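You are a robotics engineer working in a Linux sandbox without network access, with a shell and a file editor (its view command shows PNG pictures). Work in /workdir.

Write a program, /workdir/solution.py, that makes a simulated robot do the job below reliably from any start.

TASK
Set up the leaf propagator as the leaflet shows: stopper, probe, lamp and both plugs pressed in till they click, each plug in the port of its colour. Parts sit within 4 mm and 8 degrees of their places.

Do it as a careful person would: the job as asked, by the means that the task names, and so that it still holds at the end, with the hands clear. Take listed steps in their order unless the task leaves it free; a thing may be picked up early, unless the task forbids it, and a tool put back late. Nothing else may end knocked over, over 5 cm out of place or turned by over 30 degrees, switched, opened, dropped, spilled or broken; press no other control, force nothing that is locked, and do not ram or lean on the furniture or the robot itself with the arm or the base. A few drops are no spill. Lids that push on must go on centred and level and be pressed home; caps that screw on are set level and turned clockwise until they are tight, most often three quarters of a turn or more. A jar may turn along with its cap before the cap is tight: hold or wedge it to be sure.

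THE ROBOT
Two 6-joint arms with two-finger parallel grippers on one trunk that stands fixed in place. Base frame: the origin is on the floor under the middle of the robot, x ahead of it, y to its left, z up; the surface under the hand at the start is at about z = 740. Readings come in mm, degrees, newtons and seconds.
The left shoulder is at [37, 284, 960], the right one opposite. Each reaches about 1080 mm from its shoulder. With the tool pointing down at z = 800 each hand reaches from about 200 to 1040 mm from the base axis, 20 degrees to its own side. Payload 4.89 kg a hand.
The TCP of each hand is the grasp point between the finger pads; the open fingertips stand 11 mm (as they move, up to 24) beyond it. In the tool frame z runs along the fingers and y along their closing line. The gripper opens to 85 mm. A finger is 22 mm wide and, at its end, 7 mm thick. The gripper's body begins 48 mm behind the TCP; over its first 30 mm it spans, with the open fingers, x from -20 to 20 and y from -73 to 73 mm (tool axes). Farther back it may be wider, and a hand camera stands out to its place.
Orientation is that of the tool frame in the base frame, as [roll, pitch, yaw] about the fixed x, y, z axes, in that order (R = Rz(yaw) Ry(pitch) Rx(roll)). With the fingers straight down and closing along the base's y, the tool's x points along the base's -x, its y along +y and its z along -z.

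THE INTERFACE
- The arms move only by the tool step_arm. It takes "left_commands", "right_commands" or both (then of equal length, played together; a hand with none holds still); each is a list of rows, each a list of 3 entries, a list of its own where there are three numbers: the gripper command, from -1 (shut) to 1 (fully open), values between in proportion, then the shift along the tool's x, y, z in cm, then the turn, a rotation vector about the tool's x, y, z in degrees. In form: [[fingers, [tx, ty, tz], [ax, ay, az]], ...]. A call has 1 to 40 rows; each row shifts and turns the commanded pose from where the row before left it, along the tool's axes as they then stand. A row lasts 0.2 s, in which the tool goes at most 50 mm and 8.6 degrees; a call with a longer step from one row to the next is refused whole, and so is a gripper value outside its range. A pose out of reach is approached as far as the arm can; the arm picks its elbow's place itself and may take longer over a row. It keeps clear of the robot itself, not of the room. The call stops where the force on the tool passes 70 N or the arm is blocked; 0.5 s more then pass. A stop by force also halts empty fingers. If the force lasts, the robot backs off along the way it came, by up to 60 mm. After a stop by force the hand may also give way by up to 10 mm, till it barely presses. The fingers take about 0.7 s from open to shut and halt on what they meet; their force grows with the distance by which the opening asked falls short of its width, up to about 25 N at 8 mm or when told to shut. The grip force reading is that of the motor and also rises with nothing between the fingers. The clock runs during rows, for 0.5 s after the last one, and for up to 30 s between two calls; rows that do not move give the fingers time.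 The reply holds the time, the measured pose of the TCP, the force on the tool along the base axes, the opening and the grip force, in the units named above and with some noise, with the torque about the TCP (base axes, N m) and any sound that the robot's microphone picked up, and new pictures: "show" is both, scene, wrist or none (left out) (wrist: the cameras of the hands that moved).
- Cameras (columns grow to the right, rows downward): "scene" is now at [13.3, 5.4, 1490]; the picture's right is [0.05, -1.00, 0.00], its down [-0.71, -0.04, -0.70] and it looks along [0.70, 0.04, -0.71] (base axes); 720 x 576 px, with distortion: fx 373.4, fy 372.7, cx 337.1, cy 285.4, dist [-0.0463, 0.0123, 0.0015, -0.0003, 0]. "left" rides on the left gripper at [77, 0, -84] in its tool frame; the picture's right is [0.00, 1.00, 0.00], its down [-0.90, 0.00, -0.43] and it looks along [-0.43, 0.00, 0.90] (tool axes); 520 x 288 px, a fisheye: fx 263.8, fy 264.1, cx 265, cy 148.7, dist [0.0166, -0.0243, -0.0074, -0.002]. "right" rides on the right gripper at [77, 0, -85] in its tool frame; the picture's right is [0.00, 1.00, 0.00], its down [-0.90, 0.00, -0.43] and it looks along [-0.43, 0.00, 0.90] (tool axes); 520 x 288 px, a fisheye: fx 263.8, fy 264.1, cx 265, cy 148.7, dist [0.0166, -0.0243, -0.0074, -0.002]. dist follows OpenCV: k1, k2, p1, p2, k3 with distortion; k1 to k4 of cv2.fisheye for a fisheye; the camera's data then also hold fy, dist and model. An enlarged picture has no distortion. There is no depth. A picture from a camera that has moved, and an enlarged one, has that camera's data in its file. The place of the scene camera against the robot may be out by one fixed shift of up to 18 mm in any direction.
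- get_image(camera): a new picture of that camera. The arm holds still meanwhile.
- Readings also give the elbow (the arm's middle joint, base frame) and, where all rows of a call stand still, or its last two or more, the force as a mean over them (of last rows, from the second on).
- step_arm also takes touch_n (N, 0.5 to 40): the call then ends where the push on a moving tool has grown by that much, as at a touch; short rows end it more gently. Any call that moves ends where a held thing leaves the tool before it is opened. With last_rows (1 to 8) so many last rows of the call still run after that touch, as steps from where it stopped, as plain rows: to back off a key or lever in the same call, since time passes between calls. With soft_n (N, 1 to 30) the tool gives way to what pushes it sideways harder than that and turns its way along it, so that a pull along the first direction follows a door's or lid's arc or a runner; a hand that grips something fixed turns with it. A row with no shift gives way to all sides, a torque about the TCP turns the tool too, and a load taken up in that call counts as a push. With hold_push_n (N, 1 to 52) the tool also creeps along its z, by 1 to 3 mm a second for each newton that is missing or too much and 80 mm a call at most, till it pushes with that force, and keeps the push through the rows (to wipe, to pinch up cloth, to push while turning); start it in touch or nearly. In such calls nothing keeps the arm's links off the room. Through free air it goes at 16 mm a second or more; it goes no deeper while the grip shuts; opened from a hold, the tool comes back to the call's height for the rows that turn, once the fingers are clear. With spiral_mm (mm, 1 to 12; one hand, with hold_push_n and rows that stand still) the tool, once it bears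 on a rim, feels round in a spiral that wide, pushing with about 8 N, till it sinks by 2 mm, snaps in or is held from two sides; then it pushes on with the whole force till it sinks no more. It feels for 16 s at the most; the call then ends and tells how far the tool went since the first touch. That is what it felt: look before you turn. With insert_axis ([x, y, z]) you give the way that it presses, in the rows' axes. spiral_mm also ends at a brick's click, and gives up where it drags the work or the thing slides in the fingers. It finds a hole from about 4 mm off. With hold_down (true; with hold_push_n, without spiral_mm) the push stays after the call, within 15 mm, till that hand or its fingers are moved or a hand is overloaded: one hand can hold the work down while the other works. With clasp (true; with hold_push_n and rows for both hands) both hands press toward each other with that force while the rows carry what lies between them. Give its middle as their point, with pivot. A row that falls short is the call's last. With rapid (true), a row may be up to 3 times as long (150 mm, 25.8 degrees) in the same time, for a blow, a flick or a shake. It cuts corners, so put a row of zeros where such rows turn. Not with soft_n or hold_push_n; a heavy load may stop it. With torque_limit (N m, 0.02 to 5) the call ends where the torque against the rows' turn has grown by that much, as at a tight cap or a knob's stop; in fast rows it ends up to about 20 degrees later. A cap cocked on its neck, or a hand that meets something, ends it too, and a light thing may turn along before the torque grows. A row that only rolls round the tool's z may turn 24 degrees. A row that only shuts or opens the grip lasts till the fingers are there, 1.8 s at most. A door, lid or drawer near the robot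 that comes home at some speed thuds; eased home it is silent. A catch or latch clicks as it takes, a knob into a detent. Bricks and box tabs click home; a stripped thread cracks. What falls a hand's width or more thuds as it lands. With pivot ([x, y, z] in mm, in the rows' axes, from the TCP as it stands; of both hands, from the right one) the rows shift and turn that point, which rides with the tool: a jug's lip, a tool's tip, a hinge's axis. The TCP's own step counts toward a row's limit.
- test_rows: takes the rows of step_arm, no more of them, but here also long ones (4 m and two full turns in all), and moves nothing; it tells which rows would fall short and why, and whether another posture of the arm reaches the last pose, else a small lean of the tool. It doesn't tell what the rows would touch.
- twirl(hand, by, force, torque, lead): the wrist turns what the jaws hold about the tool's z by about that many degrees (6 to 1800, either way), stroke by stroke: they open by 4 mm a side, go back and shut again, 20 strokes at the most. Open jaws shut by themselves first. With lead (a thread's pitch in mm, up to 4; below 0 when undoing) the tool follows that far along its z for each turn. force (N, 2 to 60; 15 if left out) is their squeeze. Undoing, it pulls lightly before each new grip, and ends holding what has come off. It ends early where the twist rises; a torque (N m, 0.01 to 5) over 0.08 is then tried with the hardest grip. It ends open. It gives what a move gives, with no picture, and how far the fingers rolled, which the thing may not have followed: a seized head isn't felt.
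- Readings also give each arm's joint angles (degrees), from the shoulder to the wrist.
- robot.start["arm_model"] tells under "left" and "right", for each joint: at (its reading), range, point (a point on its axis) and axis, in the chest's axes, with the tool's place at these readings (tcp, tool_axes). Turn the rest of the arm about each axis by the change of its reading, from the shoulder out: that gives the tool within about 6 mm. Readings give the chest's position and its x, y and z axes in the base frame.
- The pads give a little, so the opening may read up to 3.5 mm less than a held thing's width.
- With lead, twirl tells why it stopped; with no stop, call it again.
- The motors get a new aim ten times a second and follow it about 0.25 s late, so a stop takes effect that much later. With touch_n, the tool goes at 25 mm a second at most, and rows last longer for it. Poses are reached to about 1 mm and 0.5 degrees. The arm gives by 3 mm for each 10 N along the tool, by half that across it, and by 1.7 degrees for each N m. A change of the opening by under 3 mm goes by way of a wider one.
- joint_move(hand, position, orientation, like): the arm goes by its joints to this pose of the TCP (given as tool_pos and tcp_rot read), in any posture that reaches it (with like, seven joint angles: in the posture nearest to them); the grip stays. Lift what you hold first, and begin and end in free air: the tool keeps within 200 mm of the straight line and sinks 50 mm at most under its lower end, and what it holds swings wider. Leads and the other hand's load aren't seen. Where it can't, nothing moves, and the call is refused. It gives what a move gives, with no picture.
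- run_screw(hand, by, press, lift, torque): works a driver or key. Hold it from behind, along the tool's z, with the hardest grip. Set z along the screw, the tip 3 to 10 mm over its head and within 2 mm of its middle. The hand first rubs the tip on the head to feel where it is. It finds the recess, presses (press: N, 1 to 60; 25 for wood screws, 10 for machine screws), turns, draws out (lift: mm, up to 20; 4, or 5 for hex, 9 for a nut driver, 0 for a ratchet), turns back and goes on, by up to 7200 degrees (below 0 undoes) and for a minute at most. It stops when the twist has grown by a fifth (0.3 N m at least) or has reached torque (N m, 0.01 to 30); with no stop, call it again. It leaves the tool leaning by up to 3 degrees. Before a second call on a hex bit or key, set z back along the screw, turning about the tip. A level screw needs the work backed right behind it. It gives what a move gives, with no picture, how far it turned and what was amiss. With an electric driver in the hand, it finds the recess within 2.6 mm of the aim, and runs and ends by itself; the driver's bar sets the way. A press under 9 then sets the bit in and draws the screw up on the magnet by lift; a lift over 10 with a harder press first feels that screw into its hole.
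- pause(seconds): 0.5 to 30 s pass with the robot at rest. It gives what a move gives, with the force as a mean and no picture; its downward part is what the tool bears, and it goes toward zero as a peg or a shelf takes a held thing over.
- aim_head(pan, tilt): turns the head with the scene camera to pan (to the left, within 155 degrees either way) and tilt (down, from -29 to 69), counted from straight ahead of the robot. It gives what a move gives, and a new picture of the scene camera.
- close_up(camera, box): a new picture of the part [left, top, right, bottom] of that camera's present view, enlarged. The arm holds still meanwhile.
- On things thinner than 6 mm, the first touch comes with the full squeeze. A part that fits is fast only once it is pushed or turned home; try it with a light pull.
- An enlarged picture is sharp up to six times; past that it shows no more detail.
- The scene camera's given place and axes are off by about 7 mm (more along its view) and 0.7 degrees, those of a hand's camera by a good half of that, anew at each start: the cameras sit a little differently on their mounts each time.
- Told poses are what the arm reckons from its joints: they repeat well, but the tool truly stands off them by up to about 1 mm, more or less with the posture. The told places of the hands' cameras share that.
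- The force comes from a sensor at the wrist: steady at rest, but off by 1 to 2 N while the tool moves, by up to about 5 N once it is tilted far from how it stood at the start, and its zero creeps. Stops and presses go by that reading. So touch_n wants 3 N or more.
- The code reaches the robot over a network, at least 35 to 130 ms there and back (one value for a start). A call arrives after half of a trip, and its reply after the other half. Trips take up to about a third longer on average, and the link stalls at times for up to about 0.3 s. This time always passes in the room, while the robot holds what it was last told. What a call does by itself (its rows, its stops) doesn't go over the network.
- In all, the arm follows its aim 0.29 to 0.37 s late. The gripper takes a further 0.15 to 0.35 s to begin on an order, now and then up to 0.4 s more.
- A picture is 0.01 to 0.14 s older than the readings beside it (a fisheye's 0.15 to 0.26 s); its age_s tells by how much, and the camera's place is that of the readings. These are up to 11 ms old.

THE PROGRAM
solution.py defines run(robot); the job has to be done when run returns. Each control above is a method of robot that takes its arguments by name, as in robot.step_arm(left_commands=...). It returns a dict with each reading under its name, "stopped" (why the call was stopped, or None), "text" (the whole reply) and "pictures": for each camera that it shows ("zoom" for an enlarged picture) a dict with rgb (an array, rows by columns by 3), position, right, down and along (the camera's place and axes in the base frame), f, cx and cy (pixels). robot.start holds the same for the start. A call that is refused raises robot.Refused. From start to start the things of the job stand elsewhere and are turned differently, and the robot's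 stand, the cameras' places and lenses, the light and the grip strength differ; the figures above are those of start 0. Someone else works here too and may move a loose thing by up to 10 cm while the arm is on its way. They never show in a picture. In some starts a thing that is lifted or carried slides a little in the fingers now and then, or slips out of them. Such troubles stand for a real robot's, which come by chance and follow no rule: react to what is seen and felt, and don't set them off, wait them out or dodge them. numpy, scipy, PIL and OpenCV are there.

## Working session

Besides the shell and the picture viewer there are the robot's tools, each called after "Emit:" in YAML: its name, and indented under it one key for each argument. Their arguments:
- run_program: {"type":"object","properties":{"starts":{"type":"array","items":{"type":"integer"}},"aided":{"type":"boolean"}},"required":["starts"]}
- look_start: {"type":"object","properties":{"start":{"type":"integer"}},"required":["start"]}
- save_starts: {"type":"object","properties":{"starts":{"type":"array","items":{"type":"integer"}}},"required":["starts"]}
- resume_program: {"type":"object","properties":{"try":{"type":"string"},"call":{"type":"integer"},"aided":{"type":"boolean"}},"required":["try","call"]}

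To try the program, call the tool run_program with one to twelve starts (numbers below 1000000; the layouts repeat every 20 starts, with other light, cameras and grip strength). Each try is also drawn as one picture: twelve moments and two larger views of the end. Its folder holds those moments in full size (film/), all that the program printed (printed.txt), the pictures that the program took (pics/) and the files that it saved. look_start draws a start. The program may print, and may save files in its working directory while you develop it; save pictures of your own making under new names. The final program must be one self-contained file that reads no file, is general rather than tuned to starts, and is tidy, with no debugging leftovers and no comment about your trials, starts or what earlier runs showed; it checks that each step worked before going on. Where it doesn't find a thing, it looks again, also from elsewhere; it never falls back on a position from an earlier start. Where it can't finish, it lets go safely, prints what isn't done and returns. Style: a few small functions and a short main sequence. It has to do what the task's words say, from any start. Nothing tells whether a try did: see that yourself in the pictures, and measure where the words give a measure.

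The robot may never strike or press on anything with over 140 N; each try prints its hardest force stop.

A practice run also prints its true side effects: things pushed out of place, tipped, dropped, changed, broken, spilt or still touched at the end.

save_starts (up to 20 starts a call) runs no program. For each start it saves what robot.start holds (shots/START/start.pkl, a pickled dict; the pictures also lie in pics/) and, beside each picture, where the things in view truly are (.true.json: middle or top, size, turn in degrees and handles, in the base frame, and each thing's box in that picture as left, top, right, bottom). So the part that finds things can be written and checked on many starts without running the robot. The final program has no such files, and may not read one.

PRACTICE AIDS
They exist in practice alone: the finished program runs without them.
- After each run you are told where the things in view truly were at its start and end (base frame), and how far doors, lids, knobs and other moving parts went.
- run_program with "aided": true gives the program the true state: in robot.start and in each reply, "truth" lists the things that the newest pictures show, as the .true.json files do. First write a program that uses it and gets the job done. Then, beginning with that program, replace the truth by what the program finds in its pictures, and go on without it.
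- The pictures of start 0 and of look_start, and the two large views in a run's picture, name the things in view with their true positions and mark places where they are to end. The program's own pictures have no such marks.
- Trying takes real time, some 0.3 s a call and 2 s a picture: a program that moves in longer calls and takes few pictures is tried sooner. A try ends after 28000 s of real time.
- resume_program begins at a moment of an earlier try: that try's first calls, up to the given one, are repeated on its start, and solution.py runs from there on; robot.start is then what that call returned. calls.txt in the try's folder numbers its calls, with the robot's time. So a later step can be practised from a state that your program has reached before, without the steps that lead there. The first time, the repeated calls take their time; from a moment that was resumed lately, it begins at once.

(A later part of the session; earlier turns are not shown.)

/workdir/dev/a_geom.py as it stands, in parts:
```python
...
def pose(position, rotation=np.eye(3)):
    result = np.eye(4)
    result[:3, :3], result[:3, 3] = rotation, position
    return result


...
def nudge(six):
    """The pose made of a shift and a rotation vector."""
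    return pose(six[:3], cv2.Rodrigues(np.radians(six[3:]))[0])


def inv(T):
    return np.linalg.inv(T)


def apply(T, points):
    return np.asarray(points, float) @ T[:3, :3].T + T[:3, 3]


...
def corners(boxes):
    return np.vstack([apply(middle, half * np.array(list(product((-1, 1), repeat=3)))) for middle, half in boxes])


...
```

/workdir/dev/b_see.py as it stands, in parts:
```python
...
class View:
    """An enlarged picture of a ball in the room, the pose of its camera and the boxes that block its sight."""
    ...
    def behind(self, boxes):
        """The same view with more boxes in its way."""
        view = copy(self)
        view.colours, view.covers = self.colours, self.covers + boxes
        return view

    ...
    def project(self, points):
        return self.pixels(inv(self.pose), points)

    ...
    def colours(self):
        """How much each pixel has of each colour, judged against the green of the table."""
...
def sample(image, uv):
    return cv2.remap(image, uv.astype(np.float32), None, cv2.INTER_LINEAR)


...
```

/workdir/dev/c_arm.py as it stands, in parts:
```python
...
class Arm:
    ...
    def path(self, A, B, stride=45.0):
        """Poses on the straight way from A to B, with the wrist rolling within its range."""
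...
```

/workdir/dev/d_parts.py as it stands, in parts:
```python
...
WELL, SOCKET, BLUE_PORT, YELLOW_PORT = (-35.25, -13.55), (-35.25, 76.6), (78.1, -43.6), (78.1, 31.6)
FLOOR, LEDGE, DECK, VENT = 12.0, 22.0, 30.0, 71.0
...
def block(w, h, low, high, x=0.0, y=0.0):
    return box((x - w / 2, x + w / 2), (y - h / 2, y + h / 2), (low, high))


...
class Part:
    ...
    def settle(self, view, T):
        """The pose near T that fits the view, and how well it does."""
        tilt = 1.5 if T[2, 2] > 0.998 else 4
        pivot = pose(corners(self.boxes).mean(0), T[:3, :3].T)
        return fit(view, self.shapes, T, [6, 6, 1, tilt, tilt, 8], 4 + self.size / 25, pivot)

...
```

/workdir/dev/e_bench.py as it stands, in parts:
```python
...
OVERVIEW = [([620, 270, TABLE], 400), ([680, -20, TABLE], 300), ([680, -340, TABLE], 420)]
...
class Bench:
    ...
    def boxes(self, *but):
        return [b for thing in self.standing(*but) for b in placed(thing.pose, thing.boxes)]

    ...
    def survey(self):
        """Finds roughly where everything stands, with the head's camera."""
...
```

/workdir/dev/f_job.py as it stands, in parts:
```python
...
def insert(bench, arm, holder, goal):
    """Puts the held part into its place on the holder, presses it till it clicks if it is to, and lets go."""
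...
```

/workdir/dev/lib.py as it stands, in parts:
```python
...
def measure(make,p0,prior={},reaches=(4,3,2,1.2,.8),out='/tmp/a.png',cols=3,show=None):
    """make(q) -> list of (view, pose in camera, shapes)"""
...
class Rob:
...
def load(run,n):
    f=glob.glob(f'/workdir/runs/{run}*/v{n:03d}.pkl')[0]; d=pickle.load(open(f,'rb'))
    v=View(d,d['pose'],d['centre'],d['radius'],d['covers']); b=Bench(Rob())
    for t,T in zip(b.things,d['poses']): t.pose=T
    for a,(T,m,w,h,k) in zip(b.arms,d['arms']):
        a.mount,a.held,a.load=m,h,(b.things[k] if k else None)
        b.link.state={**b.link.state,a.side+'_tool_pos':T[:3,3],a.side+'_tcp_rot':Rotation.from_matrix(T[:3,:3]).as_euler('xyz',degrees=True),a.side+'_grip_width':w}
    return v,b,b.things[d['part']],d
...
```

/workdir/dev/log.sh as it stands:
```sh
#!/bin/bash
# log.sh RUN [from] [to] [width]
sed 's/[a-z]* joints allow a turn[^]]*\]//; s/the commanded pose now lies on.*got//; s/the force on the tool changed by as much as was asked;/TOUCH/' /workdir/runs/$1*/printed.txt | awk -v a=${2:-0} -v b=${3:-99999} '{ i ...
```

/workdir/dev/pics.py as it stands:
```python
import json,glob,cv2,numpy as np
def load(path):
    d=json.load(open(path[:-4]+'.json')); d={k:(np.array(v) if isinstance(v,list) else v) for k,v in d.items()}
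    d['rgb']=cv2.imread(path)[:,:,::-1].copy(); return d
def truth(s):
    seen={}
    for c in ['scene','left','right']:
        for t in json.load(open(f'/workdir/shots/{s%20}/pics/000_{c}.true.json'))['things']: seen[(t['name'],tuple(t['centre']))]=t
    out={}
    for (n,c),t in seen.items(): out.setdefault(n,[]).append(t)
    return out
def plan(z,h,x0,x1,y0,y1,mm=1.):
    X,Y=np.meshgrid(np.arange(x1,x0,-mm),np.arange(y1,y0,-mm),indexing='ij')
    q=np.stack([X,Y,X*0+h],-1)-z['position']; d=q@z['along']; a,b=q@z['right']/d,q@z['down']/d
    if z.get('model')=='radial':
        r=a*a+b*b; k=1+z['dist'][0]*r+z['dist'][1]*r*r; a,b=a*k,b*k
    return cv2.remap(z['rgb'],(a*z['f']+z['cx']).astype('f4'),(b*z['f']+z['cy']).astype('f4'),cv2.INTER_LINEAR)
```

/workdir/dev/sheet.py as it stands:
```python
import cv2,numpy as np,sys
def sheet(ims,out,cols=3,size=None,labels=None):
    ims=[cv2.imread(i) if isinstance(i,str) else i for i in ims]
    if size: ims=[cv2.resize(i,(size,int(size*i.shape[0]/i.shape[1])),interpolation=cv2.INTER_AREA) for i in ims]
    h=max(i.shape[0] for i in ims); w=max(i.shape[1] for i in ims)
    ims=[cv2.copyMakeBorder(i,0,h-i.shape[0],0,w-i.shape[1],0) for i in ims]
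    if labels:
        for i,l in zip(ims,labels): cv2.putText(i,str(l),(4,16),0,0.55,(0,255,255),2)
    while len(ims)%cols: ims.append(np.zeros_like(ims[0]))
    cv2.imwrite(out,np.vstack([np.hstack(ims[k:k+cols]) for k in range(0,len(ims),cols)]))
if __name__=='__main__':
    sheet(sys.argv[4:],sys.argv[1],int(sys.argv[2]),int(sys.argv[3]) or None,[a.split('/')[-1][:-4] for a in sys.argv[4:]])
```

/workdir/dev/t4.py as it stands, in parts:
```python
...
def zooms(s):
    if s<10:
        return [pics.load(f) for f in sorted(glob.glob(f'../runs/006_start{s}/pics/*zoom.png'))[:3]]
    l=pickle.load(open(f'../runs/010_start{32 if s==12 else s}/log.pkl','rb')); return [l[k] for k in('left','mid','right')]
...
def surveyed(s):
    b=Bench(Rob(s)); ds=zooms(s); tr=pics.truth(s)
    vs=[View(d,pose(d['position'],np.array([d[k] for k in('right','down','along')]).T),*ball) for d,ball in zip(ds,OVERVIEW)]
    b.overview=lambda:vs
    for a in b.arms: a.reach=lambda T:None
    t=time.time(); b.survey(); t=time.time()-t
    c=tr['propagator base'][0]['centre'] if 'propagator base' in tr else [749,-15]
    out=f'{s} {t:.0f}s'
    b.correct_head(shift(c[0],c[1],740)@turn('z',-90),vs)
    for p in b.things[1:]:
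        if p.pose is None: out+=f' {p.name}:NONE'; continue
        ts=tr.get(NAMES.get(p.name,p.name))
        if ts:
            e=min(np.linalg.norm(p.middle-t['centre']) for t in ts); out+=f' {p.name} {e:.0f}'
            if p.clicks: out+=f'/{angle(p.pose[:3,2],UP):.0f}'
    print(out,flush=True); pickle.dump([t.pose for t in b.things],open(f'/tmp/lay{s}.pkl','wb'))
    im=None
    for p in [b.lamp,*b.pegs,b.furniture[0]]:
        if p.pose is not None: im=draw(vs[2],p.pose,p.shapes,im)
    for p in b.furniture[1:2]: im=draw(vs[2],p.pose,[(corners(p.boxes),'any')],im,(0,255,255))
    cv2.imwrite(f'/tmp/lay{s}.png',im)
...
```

```bash
cd /workdir/dev; ./log.sh 017_start0 0 330 200 | grep -Ev '^\[[0-9]+ [0-9]+s\] (left|right) [0-9]+ ..touch_n.: 6' | awk '/install probe/{f=1} f||/Trying|False|calib/' | head -60
```

```text
[15 104s] calibrated left [-0.9  3.3  2.7] [749.2 -14.6 740.2] yaw -89.9 tilt 0.0 true [749.0, -15.0, 755.0] yaw -90.0 tilt 0 err [0.2 0.4 0.2]
[25 139s] calibrated right [ 0.2  1.9 -3.3] [748.7 -14.2 740.1] yaw -89.9 tilt 0.0 true [749.0, -15.0, 755.0] yaw -90.0 tilt 0 err [-0.3  0.8  0.1]
[34 174s] see yellow plug False 0.06 [ 826.  -210.5  746.2] yaw 160.2 tilt 72.3 true [740.0, -274.0, 779.0] yaw -67.0 tilt 0 err [ 92.   62.  -30.8]
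[205 752s] === install probe
[208 761s] see probe True 0.82 [ 740. -456.  748.] yaw 80.1 tilt 78.7 true [739.0, -461.0, 749.0] yaw -19.0 tilt 76 err [ 0.6  0.1 -0.1]
[208 762s] plan probe None
[208 762s] plan probe right roll -97>-13 lean 11>14 open 36 [ 651.9 -434.4  747.6] yaw 0.0 tilt 76.5
[212 772s] confirm probe 0.84 moved [-0.7  0.2 -0.3] tilt 76 true [739.0, -461.0, 749.0] yaw -19.0 tilt 76 err [-0.3  0.4 -0.1]
[216 778s] confirm probe 0.88 moved [0.2 0.4 0.2] tilt 77 true [739.0, -461.0, 749.0] yaw -19.0 tilt 76 err [-0.2  0.8 -0. ]
[221 813s] right 23 {'touch_n': 4} [ 632.7 -435.   772.1] F [-0.3 -0.7  0.5] w 15.6 | stopped in row 13 (right hand): TOUCH 
[225 824s] see probe True 0.79 [ 650.5 -436.6  747.2] yaw 2.2 tilt 79.1 true [645.0, -437.0, 748.0] yaw -87.0 tilt 90 err [0.6 0.2 0.1]
[225 825s] plan probe right roll -20>45 lean 29>50 open 36 [735.4 -19.2 833.5] yaw -49.7 tilt 0.4
[229 831s] confirm probe 0.74 moved [-3.2  0.1 -0.1] tilt 81 true [645.0, -437.0, 748.0] yaw -87.0 tilt 90 err [-2.6  0.3 -0.1]
[233 837s] confirm probe 0.85 moved [4.7 0.1 0.8] tilt 88 true [645.0, -437.0, 748.0] yaw -87.0 tilt 90 err [2.1 0.4 0.1]
[241 900s] aim probe 0.67 held moved [2.8 0.1 6.9] [-0. 11.  0.] holder 0.69 moved [-0.1 -0.5  0.1] true [736.0, -19.0, 877.0] yaw 162.0 tilt 3 err [-4.7  5.1 -4.1]
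[243 921s] right 16 {'touch_n': 4} [746.4 -32.4 888.4] F [ 0.  -0.8  0.7] w 15.6 | stopped in row 13 (right hand): TOUCH 
[244 1025s] right 5 {'hold_push_n': 25, 'insert_axis': array([-0.6, -0. ,  0.8]), 'spiral_mm': 4} [747.6 -29.  858.2] F [ 0.3 -0.3  1.2] w 15.6 | the right tool went since the first touch: [1.2, 3.4, 
[248 1046s] see probe True 0.81 [751.8 -35.4 832.1] yaw -90.8 tilt 77.0 true [751.0, -31.0, 833.0] yaw 175.0 tilt 75 err [0.8 0.5 0.2]
[248 1047s] plan probe right roll -65>-6 lean 12>65 open 36 [735.3 -19.6 833.5] yaw -149.7 tilt 0.4
[252 1063s] confirm probe 0.80 moved [-0.7  0.5 -0. ] tilt 78 true [751.0, -31.0, 833.0] yaw 175.0 tilt 75 err [0.1 1.  0.1]
[256 1072s] confirm probe 0.84 moved [0.1 0.2 0. ] tilt 79 true [751.0, -31.0, 833.0] yaw 175.0 tilt 75 err [0.2 1.2 0. ]
[262 1129s] aim probe 0.74 held moved [ 1.2 -0.1  1.4] [-0.   0.5  0.1] holder 0.62 moved [-1.1 -0.5 -0.1] true [735.0, -21.0, 875.0] yaw 104.0 tilt 3 err [ 0.8  1.7 -0.7]
[264 1154s] right 17 {'touch_n': 4} [716.6 -30.2 872.5] F [0.6 1.4 1.7] w 16.1 | stopped in row 14 (right hand): TOUCH 
[265 1200s] right 5 {'hold_push_n': 25, 'insert_axis': array([0.9, 0. , 0.4]), 'spiral_mm': 4} [719.1 -29.7 862.7] F [-1.5  1.   2.9] w 16.1 | the right tool went since the first touch: [3.0, 0.7, -9.
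[267 1208s] === install lamp
[270 1218s] see lamp False 0.00 [ 731.4 -200.6  773.1] yaw -67.0 tilt 2.0 true [670.0, -206.0, 835.0] yaw -71.0 tilt 2 err [  5.4 -18.5   1. ]
[272 1223s] see lamp True 0.55 [ 673.  -201.9  761.4] yaw -71.5 tilt 9.4 true [670.0, -206.0, 835.0] yaw -71.0 tilt 2 err [-41.6 -11.7  -0.1]
[274 1228s] see lamp False 0.45 [ 673.  -201.9  761.4] yaw -71.5 tilt 9.4 true [670.0, -206.0, 835.0] yaw -71.0 tilt 2 err [-41.6 -11.7  -0.1]
[280 1252s] see lamp True 0.86 [ 705.3 -177.2  758.8] yaw -69.9 tilt 7.1 true [670.0, -206.0, 835.0] yaw -71.0 tilt 2 err [-12.    5.1  -6.6]
[280 1253s] plan lamp right roll -13>22 lean 16>20 open 41.4 [825.6  20.9 770.2] yaw -90.0 tilt 0.0
[284 1263s] confirm lamp 0.45 moved [0. 0. 0.] tilt 7 true [670.0, -206.0, 835.0] yaw -71.0 tilt 2 err [-12.    5.1  -6.6]
Trying again: the lamp is not where it was
[287 1271s] see lamp True 0.83 [ 725.7 -185.1  772.8] yaw -71.2 tilt 1.7 true [670.0, -206.0, 835.0] yaw -71.0 tilt 2 err [-1.6  1.2  0.8]
[287 1272s] plan lamp right roll -11>22 lean 22>20 open 41.4 [825.6  20.9 770.2] yaw -90.0 tilt 0.0
[291 1283s] confirm lamp 0.95 moved [-1.1 -0.8 -0.1] tilt 1 true [670.0, -206.0, 835.0] yaw -71.0 tilt 2 err [-2.   0.4  1.3]
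[295 1291s] confirm lamp 0.40 moved [0. 0. 0.] tilt 1 true [670.0, -206.0, 835.0] yaw -71.0 tilt 2 err [-2.   0.4  1.3]
Trying again: the lamp is not where it was
[300 1304s] see lamp True 0.82 [ 726.  -185.3  773. ] yaw -71.2 tilt 1.8 true [670.0, -206.0, 835.0] yaw -71.0 tilt 2 err [-1.3  1.1  1. ]
[300 1304s] plan lamp right roll -11>22 lean 22>20 open 41.4 [825.6  20.9 770.2] yaw -90.0 tilt 0.0
[304 1313s] confirm lamp 0.96 moved [-1.6 -1.1 -0.2] tilt 1 true [670.0, -206.0, 835.0] yaw -71.0 tilt 2 err [-2.2  0.1  1.5]
[308 1321s] confirm lamp 0.29 moved [0. 0. 0.] tilt 1 true [670.0, -206.0, 835.0] yaw -71.0 tilt 2 err [-2.2  0.1  1.5]
Trying again: the lamp is not where it was
[313 1334s] see lamp True 0.82 [ 726.  -185.2  773.2] yaw -71.1 tilt 1.8 true [670.0, -206.0, 835.0] yaw -71.0 tilt 2 err [-1.3  1.2  1.2]
[313 1335s] plan lamp right roll -11>22 lean 22>20 open 41.4 [825.6  20.9 770.2] yaw -90.0 tilt 0.0
[317 1344s] confirm lamp 0.95 moved [-1.5 -0.8 -0.1] tilt 1 true [670.0, -206.0, 835.0] yaw -71.0 tilt 2 err [-2.3  0.3  1.5]
[321 1352s] confirm lamp 0.35 moved [0. 0. 0.] tilt 1 true [670.0, -206.0, 835.0] yaw -71.0 tilt 2 err [-2.3  0.3  1.5]
Trying again: the lamp is not where it was
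[326 1364s] see lamp True 0.85 [ 726.  -185.4  773.3] yaw -71.2 tilt 1.7 true [670.0, -206.0, 835.0] yaw -71.0 tilt 2 err [-1.3  1.   1.4]
[326 1365s] plan lamp right roll -11>22 lean 22>20 open 41.4 [825.6  20.9 770.2] yaw -90.0 tilt 0.0
[330 1374s] confirm lamp 0.94 moved [-1.4 -0.7 -0.1] tilt 1 true [670.0, -206.0, 835.0] yaw -71.0 tilt 2 err [-2.3  0.2  1.6]
```

```bash
cd /workdir/dev; python sheet.py /tmp/a.png 4 390 ../runs/017_start13/d{215,237,259,280,449}.jpg ../runs/017_start0/d{241,262,295,270,272,280,248}.jpg
```

```text
(no output)
```

View /tmp/a.png

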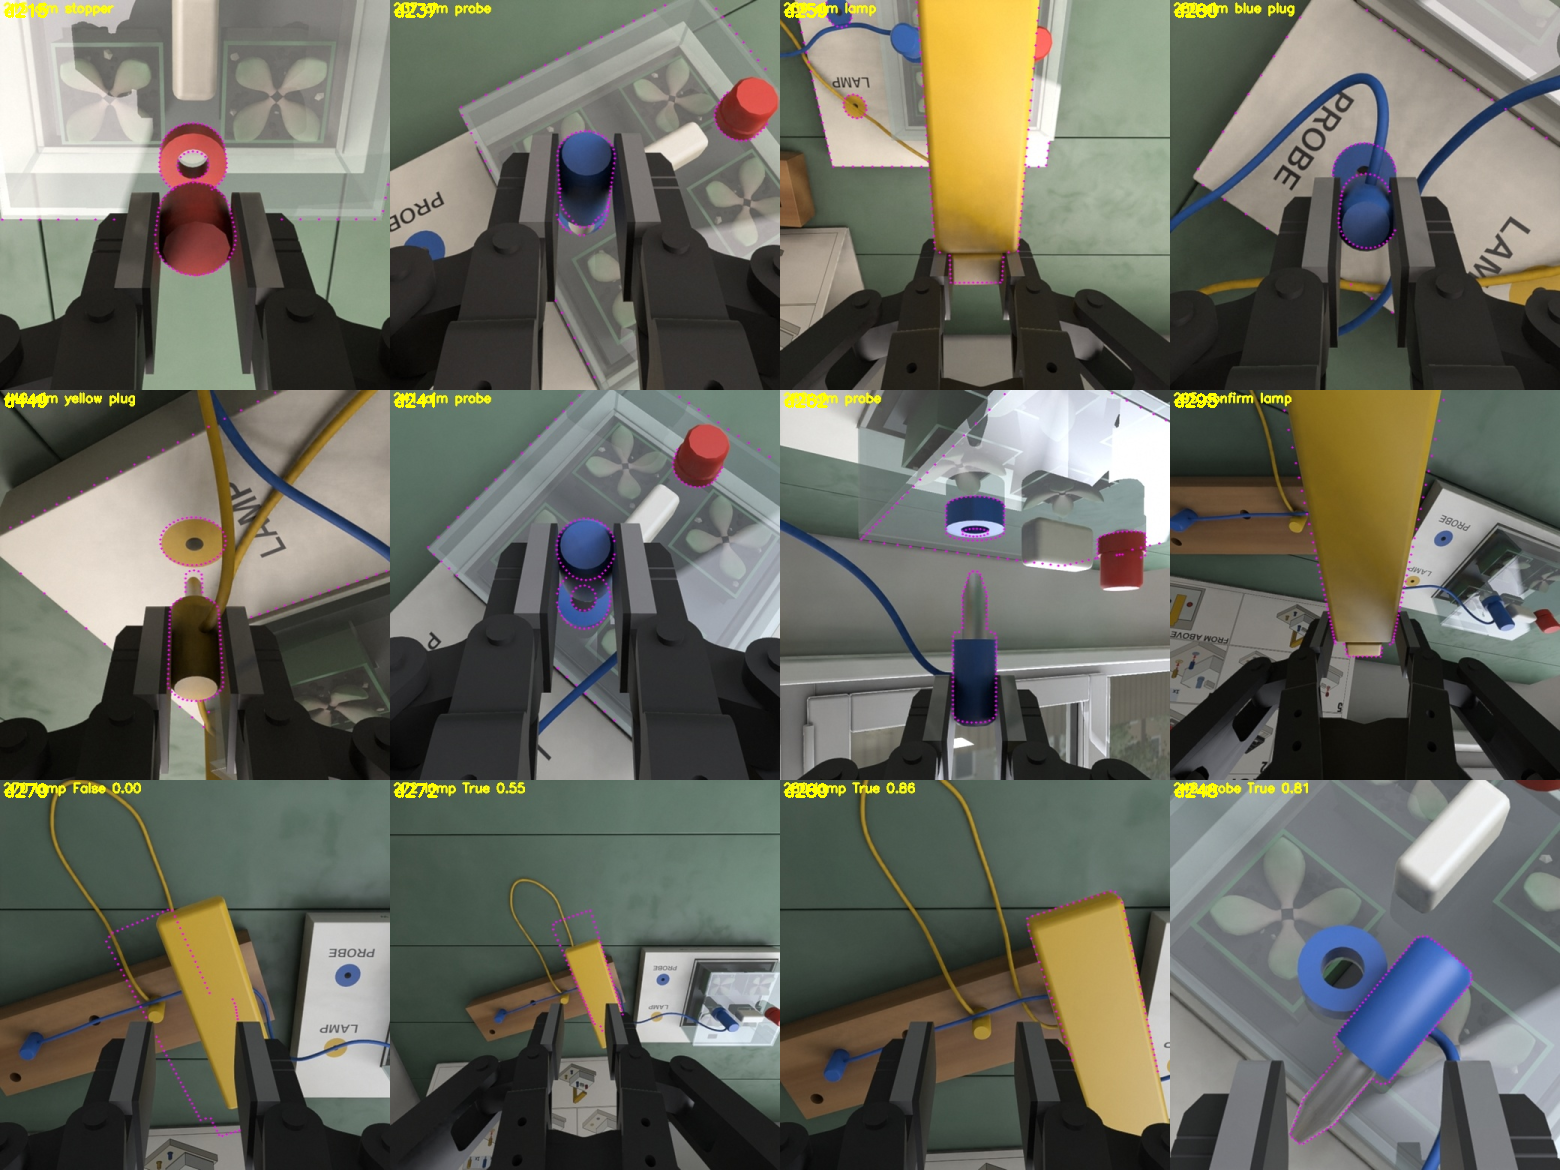

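View /workdir/runs/017_start0/film.png

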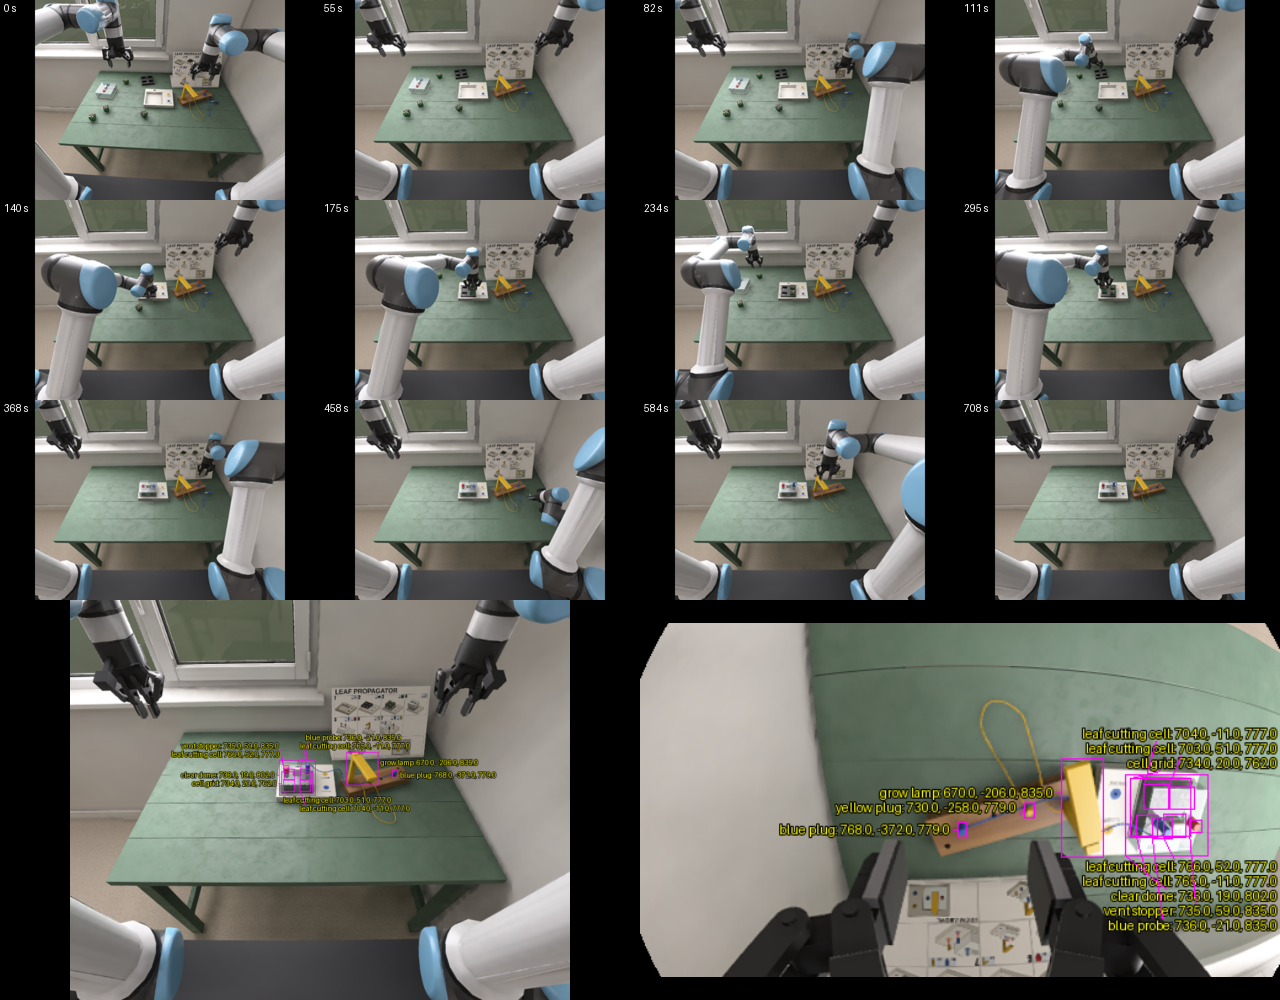

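```bash
cd /workdir/dev; export OMP_NUM_THREADS=1; cat > /tmp/a.py <<'E'
import sys; sys.path.insert(0,'/workdir/dev')
from lib import *
for s in range(20):
    P=pickle.load(open(f'/tmp/lay{s}.pkl','rb')); base,blk=P[0],P[1]; tr=pics.truth(s)
    plug=np.array(tr['blue plug'][0]['centre']) if 'blue plug' in tr else apply(blk,[77,-12,39])
    post=apply(blk,[-113,12,40])
    vent=apply(base,[WELL[0]+40,WELL[1],LEDGE+VENT+13]); port=apply(base,[*YELLOW_PORT,42]); sock=apply(base,[*SOCKET,40]); yp=apply(blk,[-42,-12,44])
    print(s,'base',base[:2,3].round(),'plug',plug[:2].round(),'d(plug,vent)',round(np.linalg.norm(plug-vent)),'via post',round(np.linalg.norm(plug-post)+np.linalg.norm(post-vent)),'| d(yplug,socket)',round(np.linalg.norm(yp-sock)),'probe',tr.get('blue probe',[{}])[0].get('centre'))
E
python /tmp/a.py; grep -h -A0 'true' ../runs/017_start0/printed.txt | grep -E 'blue plug|lamp' | cut -c1-150 | head -5; ./log.sh 017_start0 232 247 260; ./log.sh 017_start13 239 240 400
```

```text
0 base [749. -15.] plug [ 787. -385.] d(plug,vent) 375 via post 384 | d(yplug,socket) 310 probe [739.0, -461.0, 749.0]
1 base [649. -15.] plug [ 707. -445.] d(plug,vent) 436 via post 440 | d(yplug,socket) 358 probe [732.0, -554.0, 748.0]
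2 base [599.  35.] plug [ 641. -404.] d(plug,vent) 443 via post 450 | d(yplug,socket) 363 probe [671.0, -108.0, 749.0]
3 base [649. -65.] plug [ 832. -122.] d(plug,vent) 226 via post 404 | d(yplug,socket) 306 probe [776.0, -121.0, 748.0]
4 base [598.  35.] plug [ 704. -324.] d(plug,vent) 380 via post 408 | d(yplug,socket) 280 probe [556.0, -115.0, 748.0]
5 base [649. -15.] plug [ 702. -426.] d(plug,vent) 417 via post 468 | d(yplug,socket) 333 probe [840.0, -79.0, 749.0]
6 base [649. -65.] plug [ 734. -449.] d(plug,vent) 398 via post 417 | d(yplug,socket) 305 probe [789.0, -539.0, 748.0]
7 base [599.  35.] plug [ 683. -363.] d(plug,vent) 411 via post 445 | d(yplug,socket) 317 probe [780.0, -27.0, 748.0]
8 base [649. -65.] plug [ 716. -489.] d(plug,vent) 432 via post 442 | d(yplug,socket) 347 probe [654.0, -267.0, 748.0]
9 base [649. -15.] plug [ 657. -374.] d(plug,vent) 361 via post 375 | d(yplug,socket) 287 probe [504.0, -128.0, 749.0]
10 base [648.  35.] plug [ 644. -348.] d(plug,vent) 384 via post 400 | d(yplug,socket) 308 probe [680.0, -491.0, 748.0]
11 base [699.  35.] plug [ 741. -376.] d(plug,vent) 415 via post 422 | d(yplug,socket) 336 probe [665.0, -304.0, 748.0]
12 base [ 749. -115.] plug [ 818. -467.] d(plug,vent) 363 via post 399 | d(yplug,socket) 271 probe [887.0, -277.0, 758.0]
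13 base [598.  35.] plug [ 695. -340.] d(plug,vent) 392 via post 432 | d(yplug,socket) 299 probe [629.0, -372.0, 748.0]
14 base [699.  35.] plug [ 737. -312.] d(plug,vent) 353 via post 385 | d(yplug,socket) 273 probe [772.0, -449.0, 748.0]
15 base [598.  35.] plug [ 641. -407.] d(plug,vent) 446 via post 464 | d(yplug,socket) 362 probe [710.0, -280.0, 775.0]
16 base [749. -15.] plug [ 801. -455.] d(plug,vent) 445 via post 469 | d(yplug,socket) 359 probe [866.0, -175.0, 748.0]
17 base [699.  35.] plug [ 705. -345.] d(plug,vent) 382 via post 407 | d(yplug,socket) 309 probe [641.0, -238.0, 749.0]
18 base [649. -15.] plug [ 706. -432.] d(plug,vent) 424 via post 434 | d(yplug,socket) 340 probe [770.0, -315.0, 749.0]
19 base [649. -15.] plug [ 720. -388.] d(plug,vent) 384 via post 393 | d(yplug,socket) 295 probe [760.0, -492.0, 748.0]
[28 151s] see lamp True 0.81 [ 731.4 -200.6  773.1] yaw -67.0 tilt 2.0 true [677.0, -225.0, 835.0] yaw -67.0 tilt 2 err [-1.6  0.5  1. ]
[41 193s] see blue plug True 0.90 [ 787.3 -384.   772.2] yaw -156.3 tilt 0.3 true [787.0, -385.0, 779.0] yaw -67.0 tilt 0 err [ 0.3  1.  -0.3]
[270 1218s] see lamp False 0.00 [ 731.4 -200.6  773.1] yaw -67.0 tilt 2.0 true [670.0, -206.0, 835.0] yaw -71.0 tilt 2 err [  5.4 -18.5   1. ]
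[272 1223s] see lamp True 0.55 [ 673.  -201.9  761.4] yaw -71.5 tilt 9.4 true [670.0, -206.0, 835.0] yaw -71.0 tilt 2 err [-41.6 -11.7  -0.1]
[274 1228s] see lamp False 0.45 [ 673.  -201.9  761.4] yaw -71.5 tilt 9.4 true [670.0, -206.0, 835.0] yaw -71.0 tilt 2 err [-41.6 -11.7  -0.1]
[233 837s] confirm probe 0.85 moved [4.7 0.1 0.8] tilt 88 true [645.0, -437.0, 748.0] yaw -87.0 tilt 90 err [2.1 0.4 0.1]
[234 847s] right 17 {'touch_n': 6} [ 610.6 -438.4  767.1] F [-0.3  0.5  0.5] w 36.4 | 
[241 900s] aim probe 0.67 held moved [2.8 0.1 6.9] [-0. 11.  0.] holder 0.69 moved [-0.1 -0.5  0.1] true [736.0, -19.0, 877.0] yaw 162.0 tilt 3 err [-4.7  5.1 -4.1]
[243 921s] right 16 {'touch_n': 4} [746.4 -32.4 888.4] F [ 0.  -0.8  0.7] w 15.6 | stopped in row 13 (right hand): TOUCH 
[244 1025s] right 5 {'hold_push_n': 25, 'insert_axis': array([-0.6, -0. ,  0.8]), 'spiral_mm': 4} [747.6 -29.  858.2] F [ 0.3 -0.3  1.2] w 15.6 | the right tool went since the first touch: [1.2, 3.4, -29.8] stopped in row 5 (right hand): it sank and bears agai
[239 912s] right 16 {'touch_n': 4} [602.8  21.3 892.1] F [-0.1 -0.8  0.2] w 16.0 | stopped in row 8 (right hand): TOUCH 
[240 993s] right 5 {'hold_push_n': 25, 'insert_axis': array([-0.9, -0. ,  0.5]), 'spiral_mm': 4} [603.7  18.5 862.7] F [-0.3  1.5  5.2] w 15.6 | the right tool went since the first touch: [0.5, -2.4, -29.1] heard: snap stopped in row 5 (right hand): it sank and bears again, or is held from two sides; the commanded pose is now the measured one
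```

```bash
cd /workdir/dev; export OMP_NUM_THREADS=1; cat > /tmp/a.py <<'E'
import sys; sys.path.insert(0,'/workdir/dev')
from t4 import *
ims=[]
for s in (0,16,5,13,1,15,8,14):
    b=Bench(Rob(s)); ds=zooms(s)
    vs=[View(d,pose(d['position'],np.array([d[k] for k in('right','down','along')]).T),*ball) for d,ball in zip(ds,OVERVIEW)]
    b.overview=lambda:vs
    for a in b.arms: a.reach=lambda T:None
    b.spot=lambda *a:[]; b.furniture=[]
    b.survey(); v=vs[2]; P=pickle.load(open(f'/tmp/lay{s}.pkl','rb')); c=P[1][:2,3]
    X,Y=np.meshgrid(np.arange(c[0]+120,c[0]-280,-1.),np.arange(c[1]+300,c[1]-300,-1.),indexing='ij')
    im=sample(v.rgb,v.project(np.stack([X,Y,X*0+742],-1)))[:,:,::-1]; im=np.clip(im*1.5,0,255).astype('u1').copy()
    for k in range(0,600,50): cv2.line(im,(k,0),(k,400),(200,200,200),1) if k%100==0 else None; cv2.line(im,(0,k),(600,k),(200,200,200),1) if k%100==0 else None
    cv2.putText(im,str(s),(5,20),0,.8,(0,255,255),2); ims.append(im)
cv2.imwrite('/tmp/a.png',np.vstack([np.hstack(ims[i:i+2]) for i in range(0,8,2)]))
E
python /tmp/a.py
```

```text
(no output)
```

View /tmp/a.png

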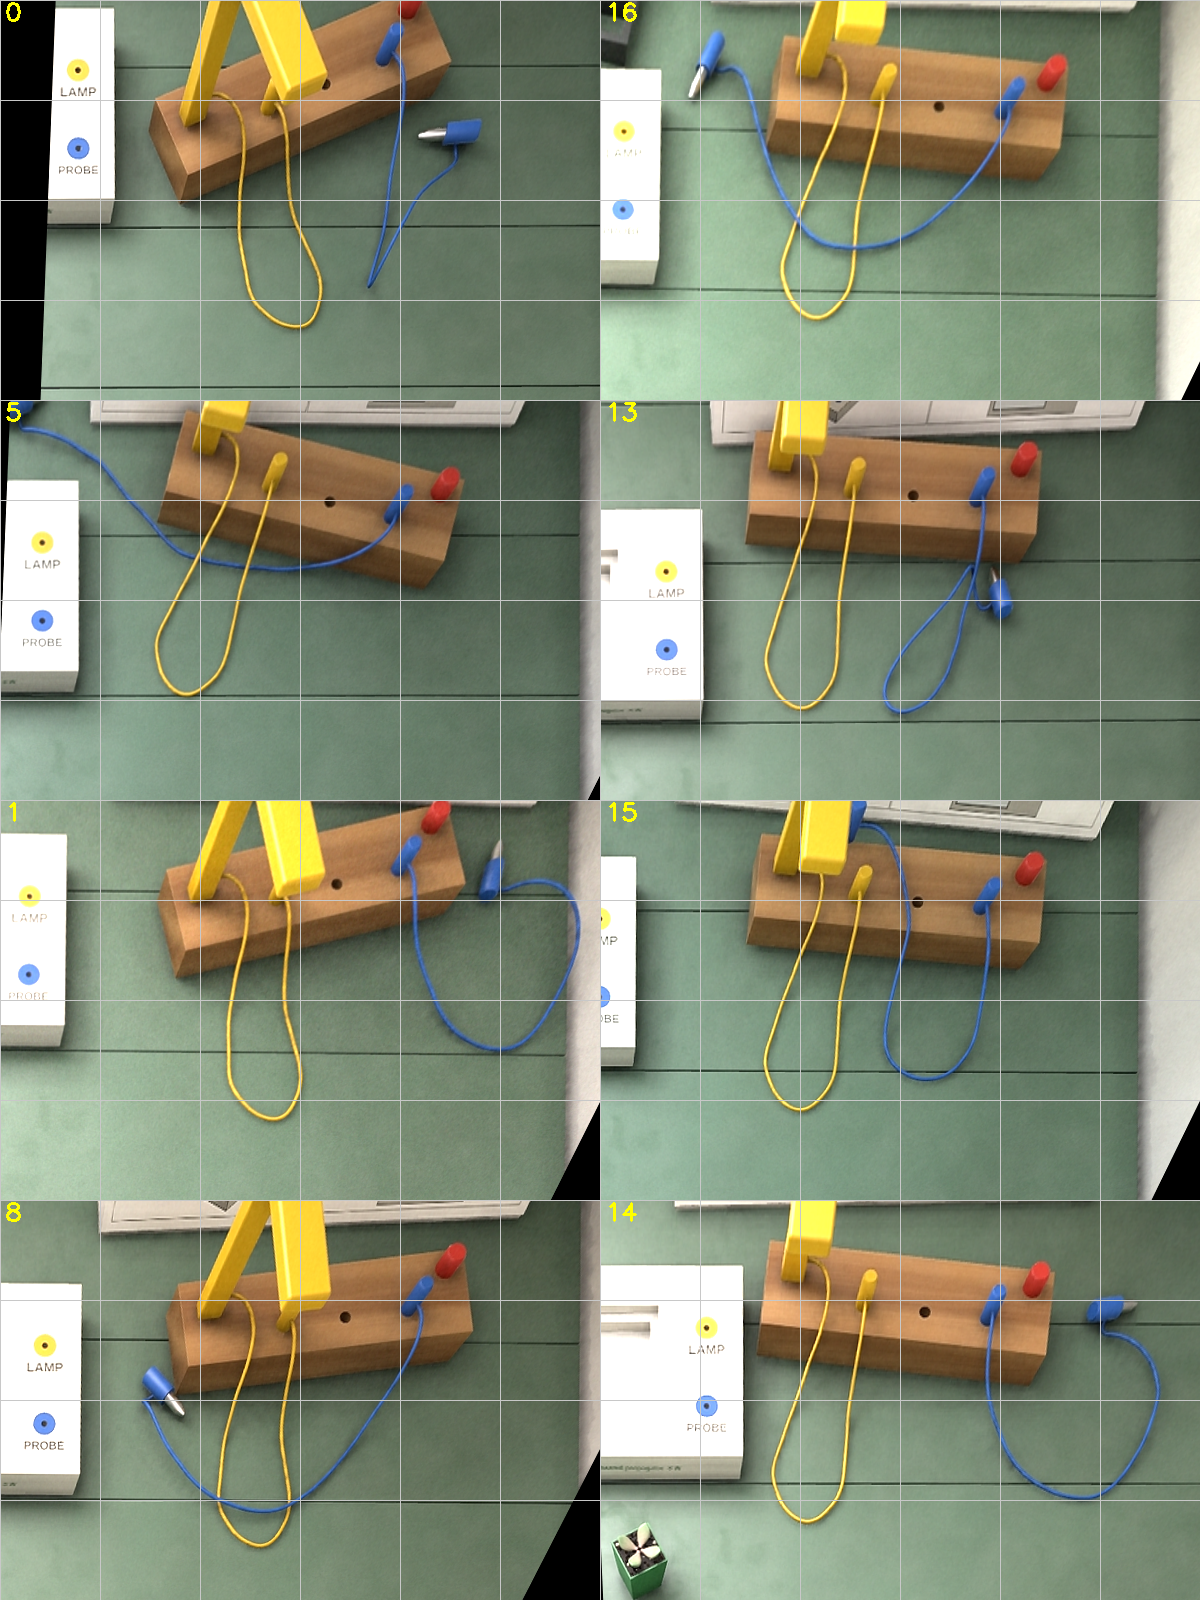

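```bash
cd /workdir/dev; export OMP_NUM_THREADS=1; cat > /tmp/a.py <<'E'
import sys; sys.path.insert(0,'/workdir/dev')
from lib import *
def rounded(b,r):
    m,h=b; return np.vstack([corners([(m,h-r*(1-e))]) for e in np.eye(3)])
L=[load(r,n) for r,n in [('017_start0',291),('017_start0',295),('017_start0',287),('017_start13',245),('017_start13',249),('017_start13',253)]]
P=[p.settle(v.behind(b.boxes(p)),L[2 if k<3 else 3][2].pose if k not in(2,3) else L[k-1 if k==2 else 4][2].pose)[0] for k,(v,b,p,d) in enumerate(L)]
def make(q):
    sh=[(rounded(block(q.pw,q.pd,0,q.ph),q.r),'yellow'),(rounded(block(q.hw,q.hl,q.h0,q.h1,0,-8.3-q.hl/2),q.r2),'yellow')]
    return [(v.behind(b.boxes(p)),inv(v.pose)@P[k]@nudge(np.array([getattr(q,f'{c}{k}') for c in 'xyzabc'])),sh) for k,(v,b,p,d) in enumerate(L)]
p0=dict(pw=21.4,pd=14,ph=149.7,hw=32.8,hl=116,h0=136.6,h1=149.6,r=.5,r2=.5); pr={}
for k in range(6):
    for c in 'xyzabc': p0[f'{c}{k}']=0; pr[f'{c}{k}']=.5 if c in 'zab' else 2
import io,contextlib
f=io.StringIO()
with contextlib.redirect_stdout(f): measure(make,p0,pr,reaches=(2,1.2,.8,.6),out='/tmp/b.png')
print(f.getvalue()[:140],f.getvalue()[-12:])
ims=[]
for r,n,c in [('017_start13',449,'yellow'),('017_start13',215,'red'),('017_start13',280,'blue'),('017_start0',295,'yellow')]:
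    v,b,p,d=load(r,n); ims+= [v.rgb[:,:,::-1].astype('u1'),cv2.cvtColor((v.colours[c]*255).astype('u1'),8)]; print(n,np.round(v.cast,2))
sheet(ims,'/tmp/a.png',4)
# hole
for r,n in [('017_start0',280),('017_start13',288),('017_start13',266)]:
    v,b,p,d=load(r,n); t=[t for t in d['truth'] if t['name']=='parts block']; print(t[:1])
E
python /tmp/a.py; python - <<'E'
import cv2
a=cv2.imread('/tmp/a.png'); cv2.imwrite('/tmp/a.png',cv2.resize(a,None,fx=.7,fy=.7,interpolation=cv2.INTER_AREA))
E
```

```text
{'pw': 21.67, 'pd': 15.39, 'ph': 149.75, 'hw': 33.61, 'hl': 116.79, 'h0': 135.98, 'h1': 149.12, 'r': 1.51, 'r2': 1.87, 'x0': -0.95, 'y0': 2. 2} med 0.12

449 [0.07 0.1 ]
215 [0.04 0.13]
280 [0.06 0.14]
295 [-0.04  0.14]
[{'name': 'parts block', 'centre': [755.0, -296.0, 756.0], 'size': [275.0, 80.0, 32.0], 'yaw': -71.0, 'tilt': 0, 'foot_top_z': [740.0, 772.0]}]
[{'name': 'parts block', 'centre': [713.0, -263.0, 756.0], 'size': [275.0, 80.0, 32.0], 'yaw': -94.0, 'tilt': 0, 'foot_top_z': [740.0, 772.0]}]
[{'name': 'parts block', 'centre': [713.0, -263.0, 756.0], 'size': [275.0, 80.0, 32.0], 'yaw': -94.0, 'tilt': 0, 'foot_top_z': [740.0, 772.0]}]
```

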